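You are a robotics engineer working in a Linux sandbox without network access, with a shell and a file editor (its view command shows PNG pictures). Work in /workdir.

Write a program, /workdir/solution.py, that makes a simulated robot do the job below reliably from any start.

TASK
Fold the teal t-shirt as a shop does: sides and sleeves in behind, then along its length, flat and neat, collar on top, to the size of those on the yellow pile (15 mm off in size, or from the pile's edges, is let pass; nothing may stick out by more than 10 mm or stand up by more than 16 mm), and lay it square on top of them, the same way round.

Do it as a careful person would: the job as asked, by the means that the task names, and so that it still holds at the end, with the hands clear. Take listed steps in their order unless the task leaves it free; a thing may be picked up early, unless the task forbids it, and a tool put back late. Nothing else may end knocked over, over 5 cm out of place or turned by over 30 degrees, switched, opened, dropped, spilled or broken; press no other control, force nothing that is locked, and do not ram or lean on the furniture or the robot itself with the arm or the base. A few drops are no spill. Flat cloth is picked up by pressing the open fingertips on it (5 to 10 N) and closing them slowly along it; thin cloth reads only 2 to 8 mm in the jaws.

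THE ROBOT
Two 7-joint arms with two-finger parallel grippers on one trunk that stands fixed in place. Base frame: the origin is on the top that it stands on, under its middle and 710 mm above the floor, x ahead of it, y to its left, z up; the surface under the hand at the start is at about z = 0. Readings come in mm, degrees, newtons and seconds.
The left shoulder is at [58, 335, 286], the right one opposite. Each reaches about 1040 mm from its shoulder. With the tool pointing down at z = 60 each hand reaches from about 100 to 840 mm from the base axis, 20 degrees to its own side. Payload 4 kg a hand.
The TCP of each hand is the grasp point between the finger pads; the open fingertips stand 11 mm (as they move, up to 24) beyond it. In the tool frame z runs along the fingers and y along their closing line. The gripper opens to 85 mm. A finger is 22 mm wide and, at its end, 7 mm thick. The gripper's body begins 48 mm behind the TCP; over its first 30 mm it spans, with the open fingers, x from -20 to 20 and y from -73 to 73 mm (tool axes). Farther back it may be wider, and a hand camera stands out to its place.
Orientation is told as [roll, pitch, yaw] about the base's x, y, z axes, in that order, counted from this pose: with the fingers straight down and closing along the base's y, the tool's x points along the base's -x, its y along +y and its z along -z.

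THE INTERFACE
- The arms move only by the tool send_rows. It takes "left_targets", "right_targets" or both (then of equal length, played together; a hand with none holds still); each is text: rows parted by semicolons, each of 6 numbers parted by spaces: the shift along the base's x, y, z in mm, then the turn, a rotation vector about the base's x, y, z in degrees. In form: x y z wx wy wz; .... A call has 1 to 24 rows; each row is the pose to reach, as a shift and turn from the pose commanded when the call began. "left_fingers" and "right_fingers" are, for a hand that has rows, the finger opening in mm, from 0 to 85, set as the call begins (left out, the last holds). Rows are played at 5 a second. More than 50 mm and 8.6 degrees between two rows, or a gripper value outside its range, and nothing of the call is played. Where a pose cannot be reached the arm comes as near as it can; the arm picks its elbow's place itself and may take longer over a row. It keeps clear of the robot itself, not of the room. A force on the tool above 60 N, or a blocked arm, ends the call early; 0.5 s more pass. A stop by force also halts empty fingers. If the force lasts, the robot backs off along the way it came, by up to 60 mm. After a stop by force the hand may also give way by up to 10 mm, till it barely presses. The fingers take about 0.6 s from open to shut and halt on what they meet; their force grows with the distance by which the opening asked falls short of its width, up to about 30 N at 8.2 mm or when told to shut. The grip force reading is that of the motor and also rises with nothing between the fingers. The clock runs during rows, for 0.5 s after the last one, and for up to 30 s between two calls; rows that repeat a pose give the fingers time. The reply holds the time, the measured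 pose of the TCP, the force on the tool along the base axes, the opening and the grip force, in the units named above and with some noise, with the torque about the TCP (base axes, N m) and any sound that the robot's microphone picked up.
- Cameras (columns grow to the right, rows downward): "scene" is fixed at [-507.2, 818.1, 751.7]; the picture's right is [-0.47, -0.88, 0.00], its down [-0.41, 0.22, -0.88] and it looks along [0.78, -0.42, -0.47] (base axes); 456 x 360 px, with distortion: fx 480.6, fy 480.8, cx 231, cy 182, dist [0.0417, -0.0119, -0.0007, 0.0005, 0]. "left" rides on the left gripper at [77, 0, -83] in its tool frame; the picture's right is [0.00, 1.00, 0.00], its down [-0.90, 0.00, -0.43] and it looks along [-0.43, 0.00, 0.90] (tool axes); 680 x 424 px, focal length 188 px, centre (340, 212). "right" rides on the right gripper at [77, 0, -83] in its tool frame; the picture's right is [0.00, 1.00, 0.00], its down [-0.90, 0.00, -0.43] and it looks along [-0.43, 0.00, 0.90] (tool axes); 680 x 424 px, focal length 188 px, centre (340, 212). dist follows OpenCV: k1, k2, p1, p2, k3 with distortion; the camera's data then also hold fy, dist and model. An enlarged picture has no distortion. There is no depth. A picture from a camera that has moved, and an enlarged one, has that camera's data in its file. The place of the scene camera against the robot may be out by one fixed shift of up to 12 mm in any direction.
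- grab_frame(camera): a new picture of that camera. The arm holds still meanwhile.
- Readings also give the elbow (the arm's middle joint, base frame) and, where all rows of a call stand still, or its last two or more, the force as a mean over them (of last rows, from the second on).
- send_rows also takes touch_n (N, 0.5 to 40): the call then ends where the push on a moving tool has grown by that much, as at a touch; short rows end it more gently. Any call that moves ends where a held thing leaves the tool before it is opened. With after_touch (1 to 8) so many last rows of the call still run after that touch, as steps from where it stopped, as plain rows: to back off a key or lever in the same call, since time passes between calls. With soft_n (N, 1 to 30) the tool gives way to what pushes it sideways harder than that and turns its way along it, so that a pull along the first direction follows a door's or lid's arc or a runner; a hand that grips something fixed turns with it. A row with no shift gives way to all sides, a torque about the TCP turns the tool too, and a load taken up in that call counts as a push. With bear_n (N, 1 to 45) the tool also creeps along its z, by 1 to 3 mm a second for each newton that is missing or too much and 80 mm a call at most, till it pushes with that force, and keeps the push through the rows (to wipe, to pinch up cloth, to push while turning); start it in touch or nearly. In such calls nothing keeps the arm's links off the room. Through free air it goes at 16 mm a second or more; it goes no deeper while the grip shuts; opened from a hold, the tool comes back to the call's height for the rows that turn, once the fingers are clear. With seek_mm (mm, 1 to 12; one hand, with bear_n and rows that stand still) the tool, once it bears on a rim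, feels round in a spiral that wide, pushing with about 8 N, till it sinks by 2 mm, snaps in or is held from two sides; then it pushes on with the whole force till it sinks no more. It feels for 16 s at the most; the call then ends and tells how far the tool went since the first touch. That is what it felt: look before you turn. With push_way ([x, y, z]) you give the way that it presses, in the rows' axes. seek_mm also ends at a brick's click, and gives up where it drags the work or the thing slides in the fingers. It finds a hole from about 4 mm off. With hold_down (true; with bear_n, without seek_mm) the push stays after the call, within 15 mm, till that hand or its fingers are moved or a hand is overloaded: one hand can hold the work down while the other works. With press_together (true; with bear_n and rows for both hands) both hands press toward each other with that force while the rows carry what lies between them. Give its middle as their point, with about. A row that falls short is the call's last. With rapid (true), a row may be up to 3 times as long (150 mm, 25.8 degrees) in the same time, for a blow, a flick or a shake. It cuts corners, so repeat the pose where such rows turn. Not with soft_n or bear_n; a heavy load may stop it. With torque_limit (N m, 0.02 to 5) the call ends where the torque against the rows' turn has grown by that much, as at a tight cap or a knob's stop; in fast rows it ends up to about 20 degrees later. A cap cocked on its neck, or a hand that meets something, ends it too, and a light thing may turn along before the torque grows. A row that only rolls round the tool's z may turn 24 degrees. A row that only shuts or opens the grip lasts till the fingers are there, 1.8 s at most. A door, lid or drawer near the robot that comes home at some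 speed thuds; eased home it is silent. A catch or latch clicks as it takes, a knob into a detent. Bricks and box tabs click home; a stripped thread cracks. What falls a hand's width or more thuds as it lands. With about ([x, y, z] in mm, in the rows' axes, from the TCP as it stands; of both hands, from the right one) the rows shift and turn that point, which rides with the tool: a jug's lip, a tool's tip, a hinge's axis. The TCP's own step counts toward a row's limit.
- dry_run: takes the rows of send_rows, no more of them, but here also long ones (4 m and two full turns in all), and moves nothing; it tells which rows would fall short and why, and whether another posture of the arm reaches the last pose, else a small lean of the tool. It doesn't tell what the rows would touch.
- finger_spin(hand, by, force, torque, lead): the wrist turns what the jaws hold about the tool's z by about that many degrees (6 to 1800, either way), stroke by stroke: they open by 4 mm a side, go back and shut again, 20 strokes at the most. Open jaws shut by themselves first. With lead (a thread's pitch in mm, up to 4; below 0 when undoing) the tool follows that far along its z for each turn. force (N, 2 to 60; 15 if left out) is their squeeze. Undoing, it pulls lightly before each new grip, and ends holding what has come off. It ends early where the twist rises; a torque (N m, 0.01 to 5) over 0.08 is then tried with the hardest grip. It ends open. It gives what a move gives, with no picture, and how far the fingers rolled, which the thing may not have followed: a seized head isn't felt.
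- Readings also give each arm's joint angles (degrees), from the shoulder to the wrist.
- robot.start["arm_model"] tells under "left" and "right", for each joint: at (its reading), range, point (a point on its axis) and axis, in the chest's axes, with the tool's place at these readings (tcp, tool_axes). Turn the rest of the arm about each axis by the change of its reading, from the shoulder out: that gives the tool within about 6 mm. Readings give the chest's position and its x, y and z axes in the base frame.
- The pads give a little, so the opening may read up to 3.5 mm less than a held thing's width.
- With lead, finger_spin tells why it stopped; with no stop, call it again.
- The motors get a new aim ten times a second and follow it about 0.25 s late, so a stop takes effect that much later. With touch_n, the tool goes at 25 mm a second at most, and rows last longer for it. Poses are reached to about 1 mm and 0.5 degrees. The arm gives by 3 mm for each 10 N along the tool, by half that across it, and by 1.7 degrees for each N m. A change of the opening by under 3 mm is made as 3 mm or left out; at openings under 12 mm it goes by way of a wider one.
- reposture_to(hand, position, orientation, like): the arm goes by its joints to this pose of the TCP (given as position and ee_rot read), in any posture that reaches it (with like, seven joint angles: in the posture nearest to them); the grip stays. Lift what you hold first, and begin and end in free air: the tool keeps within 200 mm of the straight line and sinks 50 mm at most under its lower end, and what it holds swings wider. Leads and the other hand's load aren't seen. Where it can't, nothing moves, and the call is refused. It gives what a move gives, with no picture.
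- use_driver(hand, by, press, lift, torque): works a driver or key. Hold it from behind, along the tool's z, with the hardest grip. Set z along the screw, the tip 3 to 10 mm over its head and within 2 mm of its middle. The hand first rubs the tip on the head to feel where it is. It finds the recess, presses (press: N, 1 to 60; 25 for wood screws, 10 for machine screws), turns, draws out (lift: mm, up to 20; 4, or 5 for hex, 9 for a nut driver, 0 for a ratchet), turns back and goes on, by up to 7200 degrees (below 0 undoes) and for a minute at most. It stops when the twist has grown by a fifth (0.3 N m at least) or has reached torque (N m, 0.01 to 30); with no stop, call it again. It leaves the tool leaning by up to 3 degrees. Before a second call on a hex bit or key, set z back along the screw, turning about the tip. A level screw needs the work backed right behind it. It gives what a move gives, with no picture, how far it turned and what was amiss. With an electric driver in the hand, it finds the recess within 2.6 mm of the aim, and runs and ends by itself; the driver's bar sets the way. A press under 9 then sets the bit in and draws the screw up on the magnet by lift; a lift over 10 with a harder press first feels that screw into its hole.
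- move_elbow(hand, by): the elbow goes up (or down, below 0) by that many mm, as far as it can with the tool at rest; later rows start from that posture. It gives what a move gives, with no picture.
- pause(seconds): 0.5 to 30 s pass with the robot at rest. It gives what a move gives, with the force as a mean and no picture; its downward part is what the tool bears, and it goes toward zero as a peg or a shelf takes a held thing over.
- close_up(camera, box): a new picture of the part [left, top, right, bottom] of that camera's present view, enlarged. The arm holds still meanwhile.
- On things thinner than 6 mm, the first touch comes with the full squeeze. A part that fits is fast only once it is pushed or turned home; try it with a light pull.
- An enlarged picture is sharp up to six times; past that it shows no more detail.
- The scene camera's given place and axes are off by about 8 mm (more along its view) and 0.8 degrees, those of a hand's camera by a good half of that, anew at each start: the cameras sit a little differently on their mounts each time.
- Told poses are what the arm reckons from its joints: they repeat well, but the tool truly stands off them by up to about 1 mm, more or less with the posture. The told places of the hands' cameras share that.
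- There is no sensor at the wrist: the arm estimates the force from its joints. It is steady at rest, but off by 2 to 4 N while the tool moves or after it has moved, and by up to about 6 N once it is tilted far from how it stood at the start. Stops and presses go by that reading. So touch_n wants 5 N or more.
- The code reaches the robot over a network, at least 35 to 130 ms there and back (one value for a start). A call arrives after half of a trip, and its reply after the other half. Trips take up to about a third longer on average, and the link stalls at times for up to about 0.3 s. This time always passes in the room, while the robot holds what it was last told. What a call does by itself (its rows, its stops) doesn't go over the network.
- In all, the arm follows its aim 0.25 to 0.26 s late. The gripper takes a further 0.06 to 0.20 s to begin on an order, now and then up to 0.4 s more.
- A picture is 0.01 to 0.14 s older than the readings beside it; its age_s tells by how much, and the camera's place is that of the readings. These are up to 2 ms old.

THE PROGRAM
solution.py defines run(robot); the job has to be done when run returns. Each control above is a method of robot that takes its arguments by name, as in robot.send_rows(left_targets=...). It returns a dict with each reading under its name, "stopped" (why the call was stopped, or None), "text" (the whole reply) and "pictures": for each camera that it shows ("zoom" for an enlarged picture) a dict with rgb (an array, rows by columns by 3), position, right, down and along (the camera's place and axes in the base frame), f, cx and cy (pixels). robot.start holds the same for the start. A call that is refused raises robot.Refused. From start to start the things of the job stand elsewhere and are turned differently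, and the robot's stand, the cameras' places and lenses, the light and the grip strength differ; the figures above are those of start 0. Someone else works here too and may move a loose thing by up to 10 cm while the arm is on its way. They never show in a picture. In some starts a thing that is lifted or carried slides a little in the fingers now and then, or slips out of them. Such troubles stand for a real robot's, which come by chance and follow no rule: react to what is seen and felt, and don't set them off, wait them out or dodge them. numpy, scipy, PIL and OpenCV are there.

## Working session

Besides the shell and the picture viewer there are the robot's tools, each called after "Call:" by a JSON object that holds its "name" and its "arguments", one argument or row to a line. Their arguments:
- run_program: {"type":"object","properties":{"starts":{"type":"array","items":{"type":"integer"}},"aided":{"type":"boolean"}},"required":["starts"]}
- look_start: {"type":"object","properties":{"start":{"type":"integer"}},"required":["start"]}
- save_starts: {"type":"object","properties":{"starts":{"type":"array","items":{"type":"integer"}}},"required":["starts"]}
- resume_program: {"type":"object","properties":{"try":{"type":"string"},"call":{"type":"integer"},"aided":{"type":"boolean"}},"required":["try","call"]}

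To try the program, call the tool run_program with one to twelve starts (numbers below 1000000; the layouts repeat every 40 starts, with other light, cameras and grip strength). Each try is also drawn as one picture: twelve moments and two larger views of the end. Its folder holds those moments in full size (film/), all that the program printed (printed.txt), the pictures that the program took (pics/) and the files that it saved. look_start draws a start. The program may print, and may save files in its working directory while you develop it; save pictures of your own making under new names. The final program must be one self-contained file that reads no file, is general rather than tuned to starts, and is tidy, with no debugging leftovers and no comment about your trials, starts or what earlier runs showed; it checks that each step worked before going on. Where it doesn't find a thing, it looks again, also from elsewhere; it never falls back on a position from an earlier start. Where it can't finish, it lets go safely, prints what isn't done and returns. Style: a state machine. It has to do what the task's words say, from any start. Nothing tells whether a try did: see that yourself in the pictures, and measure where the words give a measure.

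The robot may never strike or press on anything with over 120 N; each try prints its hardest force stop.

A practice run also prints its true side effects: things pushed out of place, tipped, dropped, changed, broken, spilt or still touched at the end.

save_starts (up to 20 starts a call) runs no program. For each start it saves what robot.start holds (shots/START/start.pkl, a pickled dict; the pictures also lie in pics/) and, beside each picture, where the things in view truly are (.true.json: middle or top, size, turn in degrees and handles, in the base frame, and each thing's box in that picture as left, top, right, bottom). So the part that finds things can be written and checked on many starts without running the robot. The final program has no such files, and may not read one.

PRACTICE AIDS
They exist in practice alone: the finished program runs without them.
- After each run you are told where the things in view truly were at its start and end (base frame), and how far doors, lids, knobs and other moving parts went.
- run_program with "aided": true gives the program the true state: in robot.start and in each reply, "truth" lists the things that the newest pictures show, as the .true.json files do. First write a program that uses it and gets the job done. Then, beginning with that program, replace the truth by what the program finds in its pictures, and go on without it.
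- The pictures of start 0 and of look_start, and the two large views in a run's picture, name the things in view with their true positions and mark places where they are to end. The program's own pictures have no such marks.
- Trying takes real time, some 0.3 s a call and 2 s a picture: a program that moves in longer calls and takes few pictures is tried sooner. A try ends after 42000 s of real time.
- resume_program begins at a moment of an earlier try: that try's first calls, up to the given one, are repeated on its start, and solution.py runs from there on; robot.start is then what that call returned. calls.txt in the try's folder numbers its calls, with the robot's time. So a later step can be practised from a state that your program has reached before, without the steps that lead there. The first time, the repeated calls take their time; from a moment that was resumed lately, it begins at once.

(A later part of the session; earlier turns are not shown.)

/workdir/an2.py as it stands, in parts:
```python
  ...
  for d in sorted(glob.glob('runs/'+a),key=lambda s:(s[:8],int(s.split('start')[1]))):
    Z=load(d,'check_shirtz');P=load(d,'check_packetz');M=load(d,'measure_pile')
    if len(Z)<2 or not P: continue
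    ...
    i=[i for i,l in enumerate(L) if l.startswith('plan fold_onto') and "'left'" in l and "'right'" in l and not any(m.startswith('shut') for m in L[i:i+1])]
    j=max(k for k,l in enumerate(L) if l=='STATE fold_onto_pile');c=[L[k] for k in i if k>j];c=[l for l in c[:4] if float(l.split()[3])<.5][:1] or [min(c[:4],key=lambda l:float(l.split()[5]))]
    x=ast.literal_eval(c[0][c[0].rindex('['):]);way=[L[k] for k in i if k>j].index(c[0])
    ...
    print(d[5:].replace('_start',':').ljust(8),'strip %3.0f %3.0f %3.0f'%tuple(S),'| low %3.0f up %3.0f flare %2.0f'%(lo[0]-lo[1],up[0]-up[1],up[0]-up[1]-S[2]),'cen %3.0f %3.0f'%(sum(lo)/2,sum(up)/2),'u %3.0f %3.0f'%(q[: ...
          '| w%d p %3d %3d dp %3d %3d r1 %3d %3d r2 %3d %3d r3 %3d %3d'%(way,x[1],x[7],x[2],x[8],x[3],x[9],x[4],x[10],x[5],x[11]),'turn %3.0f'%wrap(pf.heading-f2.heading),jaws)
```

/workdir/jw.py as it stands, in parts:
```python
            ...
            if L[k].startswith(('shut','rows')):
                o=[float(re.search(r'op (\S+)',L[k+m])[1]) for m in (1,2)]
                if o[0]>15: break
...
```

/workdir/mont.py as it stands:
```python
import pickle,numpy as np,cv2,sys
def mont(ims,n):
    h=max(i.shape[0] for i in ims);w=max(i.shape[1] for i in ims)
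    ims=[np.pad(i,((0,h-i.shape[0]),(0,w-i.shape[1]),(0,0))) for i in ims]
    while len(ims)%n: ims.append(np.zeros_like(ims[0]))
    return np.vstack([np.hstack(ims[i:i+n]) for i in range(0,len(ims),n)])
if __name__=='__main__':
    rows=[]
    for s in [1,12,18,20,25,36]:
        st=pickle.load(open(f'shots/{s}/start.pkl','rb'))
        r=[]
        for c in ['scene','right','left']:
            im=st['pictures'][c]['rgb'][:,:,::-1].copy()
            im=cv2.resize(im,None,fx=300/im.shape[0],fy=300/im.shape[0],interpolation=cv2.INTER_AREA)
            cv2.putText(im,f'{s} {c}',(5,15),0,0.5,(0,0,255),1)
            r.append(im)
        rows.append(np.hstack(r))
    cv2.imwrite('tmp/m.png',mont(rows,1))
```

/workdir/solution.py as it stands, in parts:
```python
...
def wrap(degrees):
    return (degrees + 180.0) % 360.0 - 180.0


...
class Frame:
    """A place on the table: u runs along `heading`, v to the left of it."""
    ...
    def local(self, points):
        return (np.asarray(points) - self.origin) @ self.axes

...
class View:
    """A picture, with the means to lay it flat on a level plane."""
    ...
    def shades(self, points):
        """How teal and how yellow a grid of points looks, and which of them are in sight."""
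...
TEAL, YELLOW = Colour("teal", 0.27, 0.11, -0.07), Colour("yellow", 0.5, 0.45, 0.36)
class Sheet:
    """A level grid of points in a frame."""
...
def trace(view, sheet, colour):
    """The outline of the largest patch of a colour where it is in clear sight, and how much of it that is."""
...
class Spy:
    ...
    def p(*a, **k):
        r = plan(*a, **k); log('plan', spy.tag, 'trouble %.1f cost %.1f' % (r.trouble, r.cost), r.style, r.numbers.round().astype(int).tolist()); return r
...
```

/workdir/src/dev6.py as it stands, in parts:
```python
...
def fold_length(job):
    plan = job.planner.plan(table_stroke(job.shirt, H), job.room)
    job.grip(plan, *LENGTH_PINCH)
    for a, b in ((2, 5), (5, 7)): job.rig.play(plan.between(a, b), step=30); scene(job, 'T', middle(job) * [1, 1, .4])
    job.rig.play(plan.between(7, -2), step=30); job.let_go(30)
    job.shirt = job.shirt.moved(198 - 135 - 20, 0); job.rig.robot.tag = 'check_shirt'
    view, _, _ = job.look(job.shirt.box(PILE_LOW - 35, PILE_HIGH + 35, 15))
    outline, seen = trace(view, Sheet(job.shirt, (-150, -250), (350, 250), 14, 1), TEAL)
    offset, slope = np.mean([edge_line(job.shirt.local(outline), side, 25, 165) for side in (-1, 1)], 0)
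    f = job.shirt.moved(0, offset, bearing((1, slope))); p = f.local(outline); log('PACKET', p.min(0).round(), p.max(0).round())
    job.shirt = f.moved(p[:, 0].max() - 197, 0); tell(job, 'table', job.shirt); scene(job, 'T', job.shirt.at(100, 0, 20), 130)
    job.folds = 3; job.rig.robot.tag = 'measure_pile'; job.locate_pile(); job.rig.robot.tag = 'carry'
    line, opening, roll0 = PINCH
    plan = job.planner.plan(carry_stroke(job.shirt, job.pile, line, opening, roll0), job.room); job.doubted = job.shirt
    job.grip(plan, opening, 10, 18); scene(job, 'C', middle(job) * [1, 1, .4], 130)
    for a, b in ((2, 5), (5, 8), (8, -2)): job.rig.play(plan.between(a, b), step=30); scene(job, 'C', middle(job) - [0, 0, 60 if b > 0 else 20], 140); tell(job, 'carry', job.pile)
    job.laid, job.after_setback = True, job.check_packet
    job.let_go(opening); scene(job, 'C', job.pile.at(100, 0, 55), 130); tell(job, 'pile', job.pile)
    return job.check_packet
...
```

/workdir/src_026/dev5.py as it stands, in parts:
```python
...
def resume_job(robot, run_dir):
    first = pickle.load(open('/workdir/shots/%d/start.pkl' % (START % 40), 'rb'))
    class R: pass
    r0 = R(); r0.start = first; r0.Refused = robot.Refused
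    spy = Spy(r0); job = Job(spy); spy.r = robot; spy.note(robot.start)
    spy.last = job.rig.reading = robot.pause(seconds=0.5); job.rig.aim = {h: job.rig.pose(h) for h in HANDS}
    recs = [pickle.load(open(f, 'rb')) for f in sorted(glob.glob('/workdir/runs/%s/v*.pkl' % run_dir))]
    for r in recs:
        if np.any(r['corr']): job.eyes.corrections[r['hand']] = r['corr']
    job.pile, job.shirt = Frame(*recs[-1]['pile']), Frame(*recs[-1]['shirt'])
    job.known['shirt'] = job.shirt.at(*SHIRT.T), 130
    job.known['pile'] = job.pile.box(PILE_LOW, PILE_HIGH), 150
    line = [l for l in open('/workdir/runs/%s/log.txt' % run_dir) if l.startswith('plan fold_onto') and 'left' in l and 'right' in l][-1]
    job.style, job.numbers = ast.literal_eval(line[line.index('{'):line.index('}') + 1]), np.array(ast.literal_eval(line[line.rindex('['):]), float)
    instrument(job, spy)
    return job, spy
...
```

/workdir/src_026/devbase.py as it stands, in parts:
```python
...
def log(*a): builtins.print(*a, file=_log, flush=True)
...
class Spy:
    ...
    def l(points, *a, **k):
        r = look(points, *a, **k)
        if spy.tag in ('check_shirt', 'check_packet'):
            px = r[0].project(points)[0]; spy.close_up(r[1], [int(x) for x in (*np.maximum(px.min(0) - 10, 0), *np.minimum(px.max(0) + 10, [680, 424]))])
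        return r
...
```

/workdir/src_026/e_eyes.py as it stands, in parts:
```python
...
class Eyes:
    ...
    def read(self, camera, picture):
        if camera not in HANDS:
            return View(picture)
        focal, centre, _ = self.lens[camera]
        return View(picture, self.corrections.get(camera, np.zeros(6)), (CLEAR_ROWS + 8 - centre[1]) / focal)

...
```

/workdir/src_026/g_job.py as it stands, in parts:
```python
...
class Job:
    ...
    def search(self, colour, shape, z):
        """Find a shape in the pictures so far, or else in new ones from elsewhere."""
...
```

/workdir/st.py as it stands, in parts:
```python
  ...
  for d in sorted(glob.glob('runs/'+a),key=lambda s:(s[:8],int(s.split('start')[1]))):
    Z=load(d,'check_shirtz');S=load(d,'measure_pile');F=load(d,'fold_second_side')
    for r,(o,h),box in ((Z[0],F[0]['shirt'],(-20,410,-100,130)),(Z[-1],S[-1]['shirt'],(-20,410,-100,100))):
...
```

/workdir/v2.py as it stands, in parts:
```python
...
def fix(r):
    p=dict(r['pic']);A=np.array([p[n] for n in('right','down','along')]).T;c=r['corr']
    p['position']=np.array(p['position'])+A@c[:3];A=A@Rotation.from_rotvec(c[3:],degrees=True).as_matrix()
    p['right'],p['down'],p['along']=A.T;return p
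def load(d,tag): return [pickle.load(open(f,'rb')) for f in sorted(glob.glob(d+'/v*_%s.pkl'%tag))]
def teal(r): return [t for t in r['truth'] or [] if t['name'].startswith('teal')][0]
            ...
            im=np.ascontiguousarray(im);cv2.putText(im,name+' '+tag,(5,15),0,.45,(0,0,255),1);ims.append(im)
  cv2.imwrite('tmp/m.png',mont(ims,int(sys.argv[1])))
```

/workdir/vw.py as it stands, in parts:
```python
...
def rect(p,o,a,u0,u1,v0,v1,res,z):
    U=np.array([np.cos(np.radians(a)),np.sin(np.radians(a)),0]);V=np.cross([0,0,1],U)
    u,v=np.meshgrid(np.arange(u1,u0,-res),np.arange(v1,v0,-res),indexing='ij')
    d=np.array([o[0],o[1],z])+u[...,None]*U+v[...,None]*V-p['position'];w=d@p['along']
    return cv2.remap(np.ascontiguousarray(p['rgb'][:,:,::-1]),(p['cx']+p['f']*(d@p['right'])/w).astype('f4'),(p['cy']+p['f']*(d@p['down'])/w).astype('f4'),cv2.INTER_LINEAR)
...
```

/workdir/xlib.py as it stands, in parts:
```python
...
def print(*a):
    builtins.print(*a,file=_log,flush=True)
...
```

```bash
cd /workdir; cat > x1.py <<'EOF'
import sys,glob,re,numpy as np,cv2
from v2 import *
ims=[]
for a in sys.argv[1:]:
  for d in sorted(glob.glob('runs/'+a),key=lambda s:(s[:8],int(s.split('start')[1]))):
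    try: L=open(d+'/log.txt').read().split('\n')
    except OSError: continue
    n=d.split('start')[1];jaws=['/'.join(re.search(r'op (\S+)',L[i+k])[1] for k in (1,2)) for i,l in enumerate(L) if l.startswith('shut')]
    print(n,L[0][8:],'jaws',*jaws[2:]);[print('    ',l[:130]) for l in L if l.startswith(('PACKET','TRUTH table'))]
    Z=load(d,'check_shirtz');M=load(d,'measure_pile');P=load(d,'check_packetz');row=[]
    blank=np.zeros((290,250,3),'u1')
    if len(Z)>2 and M:
        o,h=M[-1]['shirt'];im=rect(fix(Z[-1]),o,h,-55,235,-125,125,1.,14);cv2.rectangle(im,(35,40),(215,239),(0,0,255),1)
    else: im=blank.copy()
    cv2.putText(im,n+' table',(5,15),0,.45,(0,0,255),1);ims.append(im)
    if P:
        o,h=P[-1]['pile'];im=rect(fix(P[-1]),o,h,-55,235,-125,125,1.,54);cv2.rectangle(im,(35,40),(215,239),(0,0,255),1)
    else: im=blank.copy()
    ims.append(im)
cv2.imwrite('tmp/m.png',mont(ims,6))
EOF
python x1.py '027*' 2>&1 | tail -40
```

```text
498 (150, ((82, 81), (91, 92)), (150, 60, 0), 14, 0) jaws 6.7/6.0 11.5/8.9
     PACKET [   2. -100.   14.] [197.  99.  14.]
     TRUTH table top 38.0 own [[182.0, 33.0, 7.0], [152.0, -69.0, 3.0], [136.0, -29.0, 15.0], [124.0, -25.0, 14.0]] neck [185.0, 5.0, 4
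538 (150, ((75, 82), (85, 93)), (165, 80, 10), 14, 0) jaws 7.6/7.6 11.2/11.6
     PACKET [  -7. -103.   14.] [194. 100.  14.]
     TRUTH table top 37.0 own [[184.0, 45.0, 9.0], [172.0, -37.0, 9.0], [143.0, -12.0, 8.0], [144.0, -18.0, 13.0]] neck [184.0, -2.0, 4
578 (135, ((82, 81), (91, 92)), (148, 80, 0), 14, -25) jaws
618 (135, ((75, 82), (85, 93)), (172, 56, 10), 14, 0) jaws 8.1/8.1 2.1/0.0 2.1/2.1
     PACKET [  -3. -105.   14.] [196. 105.  14.]
     TRUTH table top 37.0 own [[121.0, 36.0, 2.0], [114.0, -58.0, 1.0], [118.0, 9.0, 12.0], [139.0, -18.0, 10.0]] neck [185.0, 1.0, 2.0
658 (165, ((82, 81), (91, 92)), (165, 80, 10), 14, -25) jaws 7.5/7.5 8.1/7.5
     PACKET [  -3. -101.   14.] [199.  99.  14.]
     TRUTH table top 32.0 own [[163.0, 60.0, 17.0], [182.0, -79.0, 10.0], [131.0, -18.0, 6.0], [132.0, 12.0, 12.0]] neck [183.0, -2.0, 
698 (165, ((75, 82), (85, 93)), (150, 60, 0), 14, -25) jaws 8.3/7.7 8.0/8.3
     PACKET [  -8. -105.   14.] [196. 104.  14.]
     TRUTH table top 35.0 own [[176.0, 48.0, 8.0], [144.0, -54.0, 17.0], [131.0, -22.0, 5.0], [132.0, -10.0, 9.0]] neck [184.0, -3.0, 2
738 (150, ((82, 81), (91, 92)), (172, 56, 10), 14, 20) jaws 7.1/6.7 3.6/3.1
     PACKET [  -0. -110.   14.] [196. 110.  14.]
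     TRUTH table top 33.0 own [[154.0, 48.0, 2.0], [144.0, -62.0, 1.0], [138.0, -7.0, 9.0], [127.0, -17.0, 13.0]] neck [184.0, 12.0, 3.
778 (150, ((75, 82), (85, 93)), (148, 80, 0), 24, 0) jaws 6.8/7.7 12.3/14.1
     PACKET [   3. -100.   14.] [196. 100.  14.]
     TRUTH table top 31.0 own [[160.0, 23.0, 2.0], [179.0, -29.0, 9.0], [140.0, 3.0, 8.0], [130.0, -27.0, 18.0]] neck [182.0, 3.0, 4.0]
818 (120, ((82, 81), (91, 92)), (150, 60, 0), 24, -25) jaws 7.1/8.0 2.0/6.0
     PACKET [  -4. -102.   14.] [194. 105.  14.]
     TRUTH table top 40.0 own [[76.0, 39.0, 1.0], [93.0, -57.0, 1.0], [121.0, 11.0, 9.0], [132.0, -21.0, 9.0]] neck [183.0, 5.0, 2.0]
858 (120, ((75, 82), (85, 93)), (165, 80, 10), 20, 20) jaws 6.2/9.0 2.7/0.0
     PACKET [  -3. -102.   14.] [195. 103.  14.]
     TRUTH table top 35.0 own [[99.0, 23.0, 2.0], [90.0, -46.0, 1.0], [126.0, 8.0, 9.0], [132.0, -22.0, 13.0]] neck [183.0, 2.0, 2.0]
898 (0, ((75, 82), (85, 93)), None, 14, -20) jaws 4.8/7.5
938 (0, ((62, 82), (72, 93)), None, 14, 0) jaws 4.7/5.3
```

View /workdir/tmp/m.png

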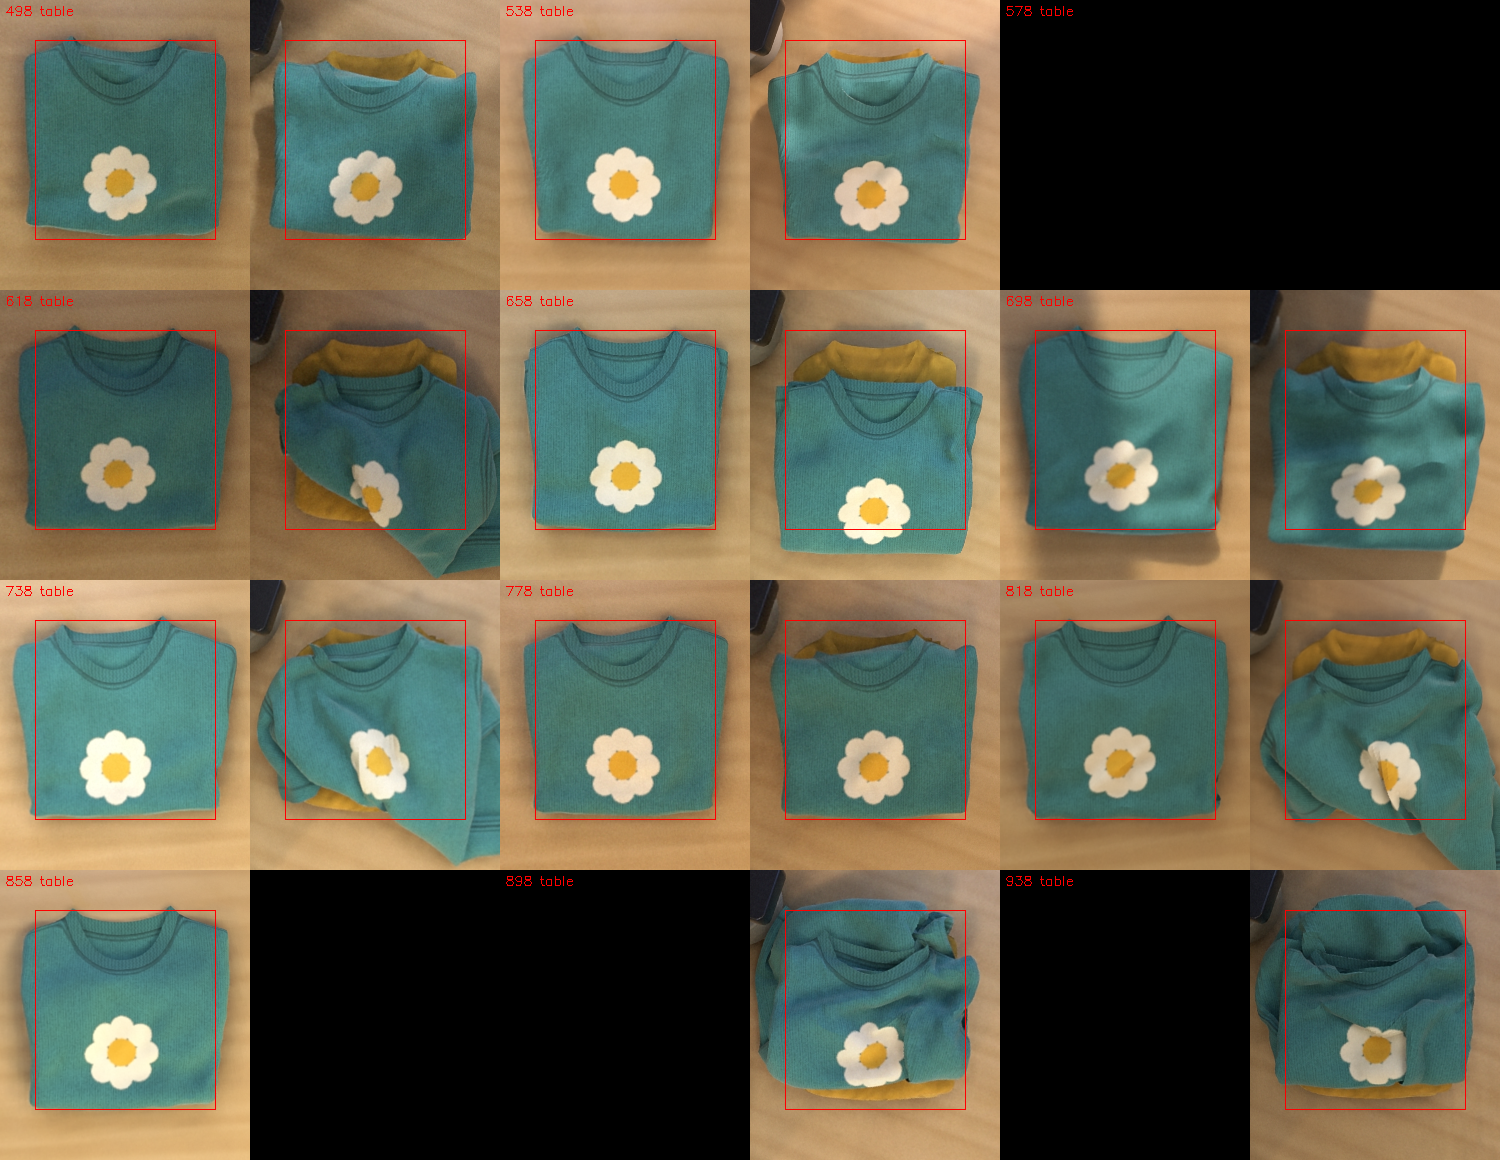

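```bash
cd /workdir; cat > x2.py <<'EOF'
import sys,glob,re,ast,pickle
from v2 import *
exec(open('solution.py').read().split('import os, time')[0])
def view(r): return View(r['pic'],r['corr'])
ims=[]
for d in sorted(glob.glob('runs/027*'),key=lambda s:int(s.split('start')[1])):
    Z=load(d,'check_shirtz');M=load(d,'measure_pile')
    if len(Z)<3: continue
    f2=Frame(*M[0]['shirt'])
    def w(p,lo,hi): q=p[(p[:,0]>lo)&(p[:,0]<hi)];return q[:,1].max()-q[:,1].min()
    o,_=trace(view(Z[1]),Sheet(f2,(-30,-150),(430,150),9,1),TEAL);p=f2.local(o)[:,:2]
    S=[w(p,*r) for r in ((5,40),(180,220),(270,300),(330,375))]
    f=Frame(*M[-1]['shirt']);o,_=trace(view(Z[2]),Sheet(f,(-40,-150),(240,150),14,1),TEAL);q=f.local(o)[:,:2]
    print(d[-3:],np.round(S),np.round([w(q,*r) for r in ((10,40),(70,100),(130,175))]))
for n in ('498','778','898'):
    for f in sorted(glob.glob(f'runs/027_start{n}/v*_[TC]z.pkl'))[:6]:
        r=pickle.load(open(f,'rb'));im=np.ascontiguousarray(r['pic']['rgb'][:,:,::-1]);s=250/max(im.shape[:2]);ims.append(cv2.resize(im,None,fx=s,fy=s,interpolation=cv2.INTER_AREA))
cv2.imwrite('tmp/m.png',mont(ims,6))
EOF
python x2.py 2>&1 | tail
```

```text
498 [162. 183. 186. 188.] [193. 195. 200.]
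538 [165. 175. 184. 187.] [176. 191. 204.]
618 [172. 187. 191. 198.] [193. 202. 211.]
658 [182. 181. 180. 181.] [184. 188. 202.]
698 [178. 188. 191. 193.] [191. 200. 212.]
738 [175. 189. 190. 190.] [189. 206. 222.]
778 [165. 175. 181. 186.] [177. 192. 202.]
818 [167. 187. 187. 189.] [192. 205. 205.]
858 [170. 183. 191. 195.] [185. 201. 206.]
```

View /workdir/tmp/m.png

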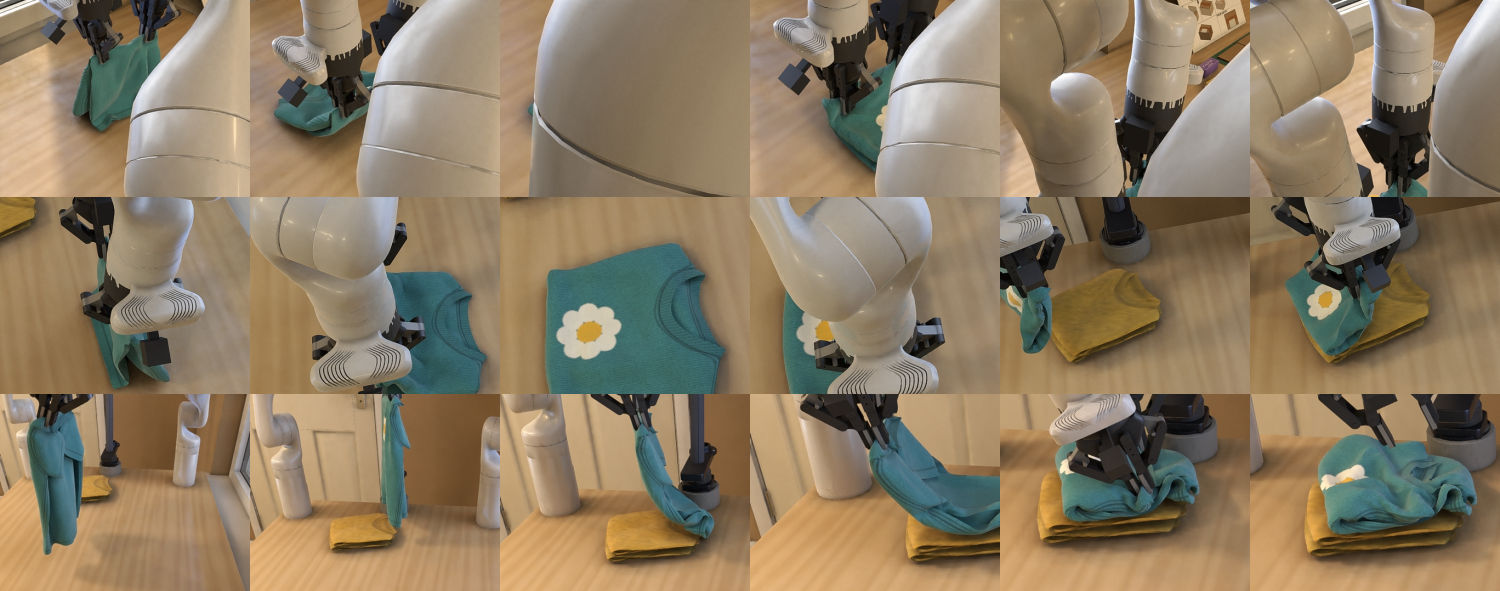

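```bash
cd /workdir; cp src_026/*.py src/; ./build.sh g_job.py; cat > an3.py <<'EOF'
import sys,glob,re,ast,pickle,cv2
from v2 import load,fix,rect
exec(open('solution.py').read())
def view(r): return View(r['pic'],r['corr'])
def collar(p,top):
    t=[]
    for s in (1,-1):
        q=p[(s*p[:,1]>22)&(s*p[:,1]<72)];q=q[q[:,0]>q[:,0].max()-2.5];t.append(q.mean(0))
    return np.array(t)
def flower(r,f,box,z):
    sh=Sheet(f,*box,z,1);s=view(r).shades(sh.points);m=ndimage.binary_fill_holes(s['teal']>.11)&(s['teal']<.11);m=ndimage.binary_opening(m,iterations=3)
    l,n=ndimage.label(m);m=l==1+np.argmax(ndimage.sum(m,l,range(1,n+1)));return sh.u[m].mean(),sh.v[m].mean()
rows=[]
for a in sys.argv[1:]:
  for d in sorted(glob.glob('runs/'+a),key=lambda s:(s[:8],int(s.split('start')[1]))):
    Z=load(d,'check_shirtz');P=load(d,'check_packetz');M=load(d,'measure_pile')
    if len(Z)<2 or not P: continue
    L=open(d+'/log.txt').read().split('\n');f2=Frame(*M[0]['shirt'])
    o,_=trace(view(Z[-1]),Sheet(f2,(-30,-150),(430,150),9,1),TEAL);p=f2.local(o)[:,:2]
    def w(p,lo,hi): q=p[(p[:,0]>lo)&(p[:,0]<hi)];return np.array([q[:,1].max(),q[:,1].min()])
    pf=Frame(*P[0]['pile']);o,_=trace(view(P[0]),Sheet(pf,(-40,-150),(240,150),56,1),TEAL);q=pf.local(o)[:,:2]
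    c0,c1=collar(p,0),collar(q,0);m0,m1=c0[:,1].mean(),c1[:,1].mean()
    s=(w(p,330,375)-m0)*[1,-1];mid=w(p,180,220);e=(w(q,120,185)-m1)*[1,-1];lo=w(q,10,45)
    i=[i for i,l in enumerate(L) if l.startswith('plan fold_onto') and "'left'" in l and "'right'" in l]
    j=max(k for k,l in enumerate(L) if l=='STATE fold_onto_pile');c=[L[k] for k in i if k>j];c=[l for l in c[:4] if float(l.split()[3])<.5][:1] or [min(c[:4],key=lambda l:float(l.split()[5]))]
    x=ast.literal_eval(c[0][c[0].rindex('['):]);way=[L[k] for k in i if k>j].index(c[0]);st=ast.literal_eval(c[0][c[0].index('{'):c[0].index('}')+1])
    k=[k for k,l in enumerate(L) if l.startswith('shut')][-1];op=lambda k:[float(re.search(r'op (\S+)',L[k+m])[1]) for m in (1,2)]
    ks=[n for n in range(k+1,len(L)) if L[n].startswith('rows')];late=[op(n) for n in ks];late=late[[max(o)>15 for o in late].index(True)-1]
    order=[0,1] if st['left'][0]==-1 else [1,0]
    side=int(np.sign(f2.local(Frame(*M[0]['pile']).origin)[1]))
    r=dict(name=d[5:].replace('_start',':'),s=s,e=e,fl=e-s,mid=mid,lo=lo,skew=m1-m0,jaw=np.array(op(k))[order],late=np.array(late)[order],x=np.array(x[:12]).reshape(2,6)[order],way=way,side=side,turn=wrap(pf.heading-f2.heading),hem=w(p,5,40),m0=m0,order=order[0])
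    rows.append(r)
    print(r['name'].ljust(8),'s %2.0f %2.0f'%tuple(s),'flare %3.0f %3.0f'%tuple(e-s),'skew %3.0f'%r['skew'],'mid %3.0f %3.0f'%tuple(mid),'jaw %.1f %.1f'%tuple(r['jaw']),'late %.1f %.1f'%tuple(r['late']),'w%d'%way,'p %3d %3d'%tuple(r['x'][:,1]),'dp %3d %3d'%tuple(r['x'][:,2]),'r2 %3d %3d'%tuple(r['x'][:,4]),'r3 %3d %3d'%tuple(r['x'][:,5]),'sd',side,order[0])
pickle.dump(rows,open('tmp/rows.pkl','wb'))
EOF
python an3.py '016*' '020*' '021*' '026*' 2>&1 | tail -50
```

```text
016:9    s 76 85 flare  10   9 skew   1 mid  79 -79 jaw 7.2 7.7 late 7.2 7.2 w0 p  -4  20 dp   0   4 r2   1   4 r3   0  -9 sd 1 0
016:11   s 83 72 flare  20   8 skew  -2 mid  77 -76 jaw 8.0 6.4 late 7.6 6.0 w0 p -11  14 dp   0   1 r2   1  13 r3  -5   0 sd 1 0
016:28   s 74 85 flare  10  11 skew  -3 mid  79 -78 jaw 7.6 6.8 late 7.6 6.8 w0 p -14  11 dp   0   0 r2  -1   2 r3  -7  -1 sd 1 1
016:50   s 78 86 flare   7  11 skew  -3 mid  76 -77 jaw 7.3 7.7 late 7.3 6.8 w0 p -12  15 dp  -2   1 r2   1   9 r3  -8  -3 sd 1 0
016:54   s 86 84 flare  19   3 skew  -4 mid  77 -78 jaw 7.0 6.1 late 7.0 6.1 w0 p  -5  23 dp  -1   5 r2   3  16 r3   0  -5 sd 1 0
016:65   s 77 79 flare  18  13 skew  -2 mid  76 -77 jaw 7.6 8.8 late 6.8 8.4 w0 p -12  15 dp   0   0 r2  -2  -1 r3 -12  -2 sd 1 1
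016:81   s 63 87 flare  -3  33 skew  -1 mid  70 -78 jaw 6.0 3.2 late 5.2 3.2 w0 p -17  12 dp   1   0 r2   7  -8 r3   0 -16 sd 1 0
016:107  s 76 86 flare  21   6 skew  -8 mid  79 -79 jaw 6.7 8.3 late 6.4 7.7 w0 p  -4  27 dp   0   5 r2   2  14 r3   2  -2 sd 1 0
016:112  s 77 75 flare  11   9 skew   1 mid  79 -79 jaw 6.7 8.4 late 6.4 7.5 w0 p -17  12 dp  -1   0 r2   0   0 r3   2  -1 sd 1 0
016:141  s 82 71 flare  10   6 skew  -0 mid  74 -74 jaw 7.2 6.0 late 3.6 5.6 w0 p -29   4 dp   2   8 r2  11   7 r3 -11 -11 sd 1 0
016:154  s 86 82 flare   8   8 skew   2 mid  78 -76 jaw 4.4 6.8 late 4.0 6.4 w0 p -18  15 dp  -1   0 r2  -3   4 r3 -15   1 sd 1 0
016:157  s 83 76 flare  12   8 skew   1 mid  74 -73 jaw 7.2 6.8 late 6.4 6.4 w0 p -19  15 dp  -1   1 r2  20  -1 r3   0  -1 sd 1 0
020:2    s 86 81 flare  11  12 skew  -5 mid  78 -79 jaw 6.8 6.5 late 6.8 5.2 w0 p -13  29 dp   0   3 r2   1  15 r3   1 -19 sd 1 0
020:17   s 86 83 flare   8  14 skew   3 mid  82 -81 jaw 7.3 6.8 late 7.3 5.7 w0 p   1  42 dp   1  10 r2   7  50 r3  -2   6 sd 1 0
020:35   s 86 92 flare  15   8 skew  -2 mid  86 -87 jaw 6.4 6.7 late 6.4 6.4 w0 p -17  25 dp   0   0 r2  -1  -7 r3   3 -32 sd 1 0
020:46   s 86 87 flare  21  14 skew   3 mid  83 -82 jaw 6.4 7.3 late 6.4 6.4 w0 p  -2  24 dp   0   5 r2   1  39 r3  -5   5 sd 1 0
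020:49   s 84 77 flare  22  -1 skew -16 mid  80 -83 jaw 7.2 7.2 late 6.8 6.8 w0 p  -5  21 dp   0   4 r2   0  12 r3   2  -9 sd 1 0
020:60   s 85 83 flare  17  15 skew  -3 mid  83 -81 jaw 7.7 7.9 late 6.4 7.7 w3 p -10  31 dp   0   4 r2  22  43 r3  -6 -23 sd 1 1
020:61   s 86 85 flare  21   9 skew   5 mid  81 -83 jaw 6.5 6.8 late 6.5 6.8 w0 p -25   0 dp   2   8 r2   9  22 r3 -14  -1 sd 1 0
020:63   s 84 81 flare  22  15 skew  -8 mid  80 -79 jaw 6.8 6.5 late 6.5 4.3 w3 p -20  22 dp  -3  -5 r2  14   3 r3  -3 -45 sd 1 0
020:73   s 86 85 flare  11  19 skew  -3 mid  81 -80 jaw 7.0 7.0 late 7.0 6.2 w0 p  -5  20 dp   0   6 r2  -1  37 r3  -5   3 sd 1 0
020:76   s 85 82 flare  15   6 skew -22 mid  84 -84 jaw 7.1 6.5 late 6.8 5.3 w0 p -15  34 dp   0  -6 r2  -9  26 r3   2 -54 sd 1 0
020:87   s 75 84 flare  14  11 skew  -2 mid  80 -78 jaw 7.2 7.2 late 7.2 6.5 w0 p -11  48 dp   0  10 r2  -1  47 r3   0   0 sd 1 0
020:94   s 85 81 flare  26   2 skew  -4 mid  80 -80 jaw 7.2 8.1 late 6.8 7.2 w0 p  -1  25 dp   0   4 r2   3  19 r3   0  -4 sd 1 0
021:45   s 74 77 flare   7  19 skew   5 mid  80 -78 jaw 8.8 7.6 late 8.4 6.8 w0 p  -5  20 dp   1   2 r2   0   5 r3   0 -25 sd 1 0
021:56   s 77 73 flare  17   9 skew  -3 mid  78 -78 jaw 7.6 7.2 late 7.6 6.8 w0 p   0  37 dp   1   9 r2  -2  17 r3   1 -21 sd 1 0
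021:59   s 68 75 flare  16   6 skew  -4 mid  73 -74 jaw 7.2 7.2 late 7.6 7.2 w0 p -16  10 dp   0   1 r2   7  -2 r3  -7   1 sd 1 0
021:78   s 74 68 flare  15  40 skew   9 mid  73 -73 jaw 6.9 6.9 late 6.9 6.3 w0 p -18  25 dp   0  -4 r2   6 -13 r3   1 -38 sd 1 0
021:86   s 74 71 flare   6  19 skew   6 mid  74 -73 jaw 7.7 6.1 late 7.2 5.6 w0 p  -5  22 dp   0   4 r2   0  41 r3  -3   5 sd 1 0
021:89   s 73 70 flare   9  17 skew   6 mid  73 -73 jaw 8.5 6.5 late 7.9 5.9 w0 p  -5  20 dp   0   4 r2  -3  10 r3   3  -9 sd 1 0
021:100  s 78 69 flare  12  24 skew   3 mid  76 -76 jaw 6.7 6.4 late 6.4 4.5 w3 p  -4  21 dp  -1  -1 r2  17  49 r3   0 -22 sd 1 0
021:101  s 74 74 flare  16  20 skew  10 mid  76 -75 jaw 6.4 5.9 late 6.4 5.6 w0 p -24   1 dp   1   4 r2   8  21 r3 -13   0 sd 1 0
021:103  s 74 81 flare  12  30 skew   2 mid  76 -77 jaw 5.9 8.4 late 5.9 4.9 w1 p -19  24 dp  -5  -5 r2  18  19 r3   5 -46 sd 1 0
021:113  s 76 82 flare   9  19 skew  -3 mid  77 -75 jaw 6.8 6.5 late 6.8 4.9 w1 p  -4  39 dp   1  11 r2   1  55 r3   1   5 sd 1 0
021:115  s 74 73 flare  16   7 skew  -4 mid  75 -76 jaw 6.9 6.9 late 6.9 6.9 w0 p -17  25 dp   0   1 r2   3  -3 r3   2 -30 sd 1 0
021:116  s 74 84 flare  14  13 skew  -0 mid  78 -78 jaw 7.1 6.8 late 6.8 5.3 w1 p -18  25 dp  -1   3 r2   6  17 r3   6 -43 sd 1 0
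026:124  s 77 80 flare  11  25 skew  -7 mid  77 -76 jaw 8.3 5.0 late 7.6 4.7 w0 p   0  36 dp   0   8 r2   0   0 r3   4 -30 sd 1 0
026:125  s 77 75 flare  11  18 skew   0 mid  78 -78 jaw 8.8 6.0 late 8.3 5.6 w0 p  -7  18 dp   0   4 r2   4  11 r3   0 -21 sd 1 0
026:126  s 75 72 flare  12  13 skew  -5 mid  75 -73 jaw 7.6 6.8 late 7.6 6.5 w0 p -12  29 dp   1   3 r2   2  33 r3   1   2 sd 1 0
026:133  s 74 81 flare  13   5 skew -11 mid  77 -70 jaw 5.5 6.8 late 3.6 4.8 w0 p -14  28 dp   0   0 r2   1  16 r3  -1 -27 sd 1 0
026:140  s 76 72 flare  25  13 skew  -4 mid  73 -74 jaw 7.2 8.1 late 6.4 6.4 w3 p -10  16 dp   1   1 r2  23  41 r3   3  -9 sd 1 0
026:143  s 75 75 flare  16  18 skew  -8 mid  75 -75 jaw 7.7 8.0 late 7.2 6.7 w1 p -17  26 dp  -4  -5 r2  21  16 r3   0 -44 sd 1 0
026:144  s 82 73 flare   8  18 skew  -1 mid  78 -80 jaw 7.7 6.7 late 7.2 6.5 w0 p  -1  28 dp  -1   6 r2   0  33 r3   0   4 sd 1 0
026:146  s 75 69 flare   8  10 skew   5 mid  71 -70 jaw 7.3 6.8 late 7.3 5.3 w0 p -11  31 dp   1   4 r2   3   5 r3   4 -38 sd 1 0
026:150  s 76 80 flare  18  19 skew  -4 mid  77 -77 jaw 8.1 6.5 late 7.6 4.9 w0 p  -5  36 dp  -2   8 r2   1  16 r3   2  -9 sd 1 0
026:153  s 76 79 flare  19  23 skew   1 mid  75 -74 jaw 7.1 6.3 late 6.7 4.4 w1 p  -4  39 dp   2  10 r2   6  55 r3   4   9 sd 1 0
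026:156  s 74 83 flare  29   8 skew -20 mid  76 -77 jaw 7.7 5.9 late 6.6 5.2 w0 p -12  30 dp  -1  -1 r2  10  19 r3   0 -43 sd 1 0
026:158  s 74 79 flare  27  16 skew  -4 mid  74 -75 jaw 8.4 6.0 late 8.0 5.6 w0 p -20  23 dp   0  -2 r2   3 -11 r3   2 -39 sd 1 0
```

```bash
cd /workdir; grep -n "LINE\|SPAN\|PINCH\|WAY" runs/016_start9/solution.py | head -20; grep -n -A12 "^def length_stroke" runs/016_start9/solution.py; python - <<'EOF'
import pickle,numpy as np
R=[r for r in pickle.load(open('tmp/rows.pkl','rb')) if r['name'] not in('016:81','021:78')]
F={'b016':lambda r:r['name'][:3]=='016','b020':lambda r:r['name'][:3]=='020','b026':lambda r:r['name'][:3]=='026','s':lambda r:r['s'].sum(),'midw':lambda r:r['mid'][0]-r['mid'][1],'pR':lambda r:r['x'][1,1],'pL':lambda r:r['x'][0,1],'dpR':lambda r:r['x'][1,2],'dpL':lambda r:r['x'][0,2],
'r1L':lambda r:r['x'][0,3],'r1R':lambda r:r['x'][1,3],'r2L':lambda r:r['x'][0,4],'r2R':lambda r:r['x'][1,4],'r3L':lambda r:r['x'][0,5],'r3R':lambda r:r['x'][1,5],'jawL':lambda r:r['jaw'][0],'jawR':lambda r:r['jaw'][1],'lateL':lambda r:r['late'][0],'lateR':lambda r:r['late'][1],'way':lambda r:r['way'],'turn':lambda r:r['turn'],'aturn':lambda r:abs(r['turn']),'m0':lambda r:r['m0']}
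T={'total':lambda r:r['fl'].sum(),'edgeL':lambda r:r['fl'][0]+r['skew'],'edgeR':lambda r:r['fl'][1]-r['skew'],'skew':lambda r:r['skew']}
for t,g in T.items():
    y=np.array([g(r) for r in R]);print(t,'%.1f sd %.1f'%(y.mean(),y.std()),' '.join('%s %.2f'%(k,c) for k,c in sorted(((k,np.corrcoef([float(f(r)) for r in R],y)[0,1]) for k,f in F.items()),key=lambda a:-abs(a[1]))[:8]))
EOF
```

```text
517:        red, green, blue = np.moveaxis(cv2.remap(self.rgb, pixels.astype(np.float32), None, cv2.INTER_LINEAR), -1, 0)
716:FIRST_LINE, SECOND_LINE = np.array([77.0, 68.0]), np.array([94.0, 84.0])
719:SECOND_WAY = [(-12, 25, 25), (-12, 80, 80), (-44, 140, 140), (-92, 174, 168), (-140, 168, 146),
722:LENGTH_LINE, LENGTH_SPAN = 196.0, 100.0
723:LENGTH_PINCH = 52, 11
725:LAYING_WAY = [(205, 215), (205, 190), (190, 160), (92, 58), (31, 14), (21, 9)]
749:    heights = [height for _, height in LAYING_WAY]
751:              for (u, height), stage in zip(LAYING_WAY, np.interp(heights, [heights[-1], heights[0]], [3, 2]))]
754:    return Stroke(LENGTH_SPAN, keys, swing=4)
937:        self.crease, self.level = self.shirt.moved(LENGTH_LINE, 0), 0.0
1014:                side_stroke(self.shirt, side, FIRST_LINE, first_way(drag)),
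1015:                side_stroke(after, -side, SECOND_LINE, SECOND_WAY))]
1025:        self.fold_side(self.planner.plan(side_stroke(self.shirt, -self.side, SECOND_LINE, SECOND_WAY), self.room))
1036:        self.grip(plan, *LENGTH_PINCH, 9)
1165:    global FIRST_LINE, SECOND_LINE, LENGTH_PINCH, LENGTH_SPAN, SPLIT, STRIP, HALF_FOLDED
1166:    hem, sh, LENGTH_PINCH, LENGTH_SPAN, SPLIT = cfg = [(160, 158, (52, 11), 96, 0), (146, 160, (52, 11), 90, 16), (160, 158, (42, 10), 84, 16), (146, 160, (42, 10), 76, 16)][VAR % 4]
1167:    log('CFG', cfg); w = np.array([hem, sh]) - 5.5; FIRST_LINE, SECOND_LINE = w / 2 - 8.3, w / 2 + 8.3
1168:    half = [(0, hem / 2), (380, sh / 2), *NECK]; STRIP = joined(half, half); first = [(0, FIRST_LINE[0] - 3), (385, FIRST_LINE[1] - 4), *NECK]
746:def length_stroke(line, pile, level=0.0):
747-    """Pinch the cloth across at a frame's origin, carry it over the pile and lay its hem half under."""
748-    crease = line.moved(0, 0, -90)
749-    heights = [height for _, height in LAYING_WAY]
750-    laying = [(pile.moved(u, 0, -90), PILE_TOP + height, 0, stage)
751-              for (u, height), stage in zip(LAYING_WAY, np.interp(heights, [heights[-1], heights[0]], [3, 2]))]
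752-    keys = [(crease, HOVER + level / 2, 0, 0), (crease, level, 0, 0), (crease.moved(0, 8), level + 28, 0, 0.1),
753-            (crease.moved(0, 25), laying[0][1], 0, 1), *laying, (laying[-1][0], PILE_TOP + 90, 0, 3)]
754-    return Stroke(LENGTH_SPAN, keys, swing=4)
755-
756-
757-def push_stroke(pile, direction, distance):
758-    """Push the pile at its foot with both open fingertips, along one of its axes."""
total 27.4 sd 7.2 way 0.47 b016 -0.44 r2L 0.41 b026 0.36 lateR -0.33 r2R 0.28 r1R -0.24 lateL 0.24
edgeL 12.2 sd 6.2 pR -0.33 r2L 0.31 r3R 0.27 r1L -0.26 r3L -0.22 dpL 0.19 dpR 0.18 way 0.17
edgeR 15.1 sd 6.8 r1L 0.49 lateR -0.48 b026 0.47 r3R -0.45 pR 0.45 b016 -0.43 dpL -0.40 r3L 0.38
skew -2.5 sd 6.1 r3R 0.42 dpR 0.32 pR -0.31 r1L -0.29 r3L -0.26 b026 -0.24 s -0.21 midw -0.20
```

```bash
cd /workdir; cat > x3.py <<'EOF'
import sys,glob,re,ast,pickle
from v2 import *
exec(open('solution.py').read())
def view(r): return View(r['pic'],r['corr'])
first=True
for d in sorted(glob.glob('runs/016*')):
    P=load(d,'check_packetz')
    if not P: continue
    r=P[0];t=teal(r);pf=Frame(*r['pile'])
    if first: print(t);first=False
    o,_=trace(view(r),Sheet(pf,(-40,-150),(240,150),54,1),TEAL);q=pf.local(o)[:,:2]
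    c=pf.local(np.array(t['corners']))[:,:2];s=np.linalg.norm(np.diff(c,axis=0),axis=1)
    print(d[-4:],'mine',np.round(q.min(0)),np.round(q.max(0)),'truth',np.round(c).astype(int).tolist(),np.round(s[:2]),t['top_z'])
EOF
python x3.py 2>&1 | tail -14
```

```text
{'name': 'teal t-shirt', 'centre': [291.0, 525.0, 54.0], 'corners': [[366.0, 423.0, 48.0], [389.0, 601.0, 58.0], [217.0, 612.0, 61.0], [194.0, 460.0, 55.0]], 'top_z': 76.0, 'own_corners': [[394.0, 586.0, 45.0], [372.0, 475.0, 45.0], [337.0, 549.0, 51.0], [327.0, 477.0, 66.0]], 'lies_open': 0.27, 'neck': [383.0, 516.0, 42.0]}
t107 mine [  7. -94.] [202.  96.] truth [[184, -93], [185, 87], [13, 77], [8, -76]] [179. 172.] 76.0
rt11 mine [ -1. -87.] [203.  97.] truth [[9, -70], [189, -77], [180, 87], [6, 73]] [181. 164.] 74.0
t112 mine [  5. -84.] [200.  89.] truth [[193, -73], [177, 82], [17, 76], [16, -77]] [156. 160.] 80.0
t141 mine [  2. -82.] [199.  89.] truth [[13, -70], [191, -81], [174, 83], [18, 70]] [178. 165.] 86.0
t154 mine [  8. -90.] [204.  95.] truth [[15, -76], [191, -83], [182, 85], [10, 75]] [177. 168.] 78.0
t157 mine [  4. -87.] [199.  93.] truth [[9, -71], [184, -87], [182, 90], [18, 77]] [176. 177.] 79.0
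rt28 mine [ -3. -93.] [197.  88.] truth [[175, -81], [178, 81], [8, 78], [3, -76]] [162. 170.] 78.0
rt50 mine [ -2. -98.] [199.  86.] truth [[2, -68], [176, -92], [172, 89], [6, 75]] [175. 181.] 71.0
rt54 mine [ -3. -92.] [191. 101.] truth [[5, -73], [170, -92], [171, 89], [4, 79]] [167. 181.] 80.0
rt65 mine [ -2. -93.] [195.  94.] truth [[6, -77], [167, -93], [172, 85], [7, 76]] [162. 178.] 79.0
rt81 mine [  -4. -110.] [217.  70.] truth [[157, -81], [215, 60], [16, 62], [18, -52]] [153. 200.] 95.0
art9 mine [ -2. -89.] [198.  92.] truth [[176, -78], [177, 83], [6, 76], [6, -74]] [162. 171.] 80.0
```

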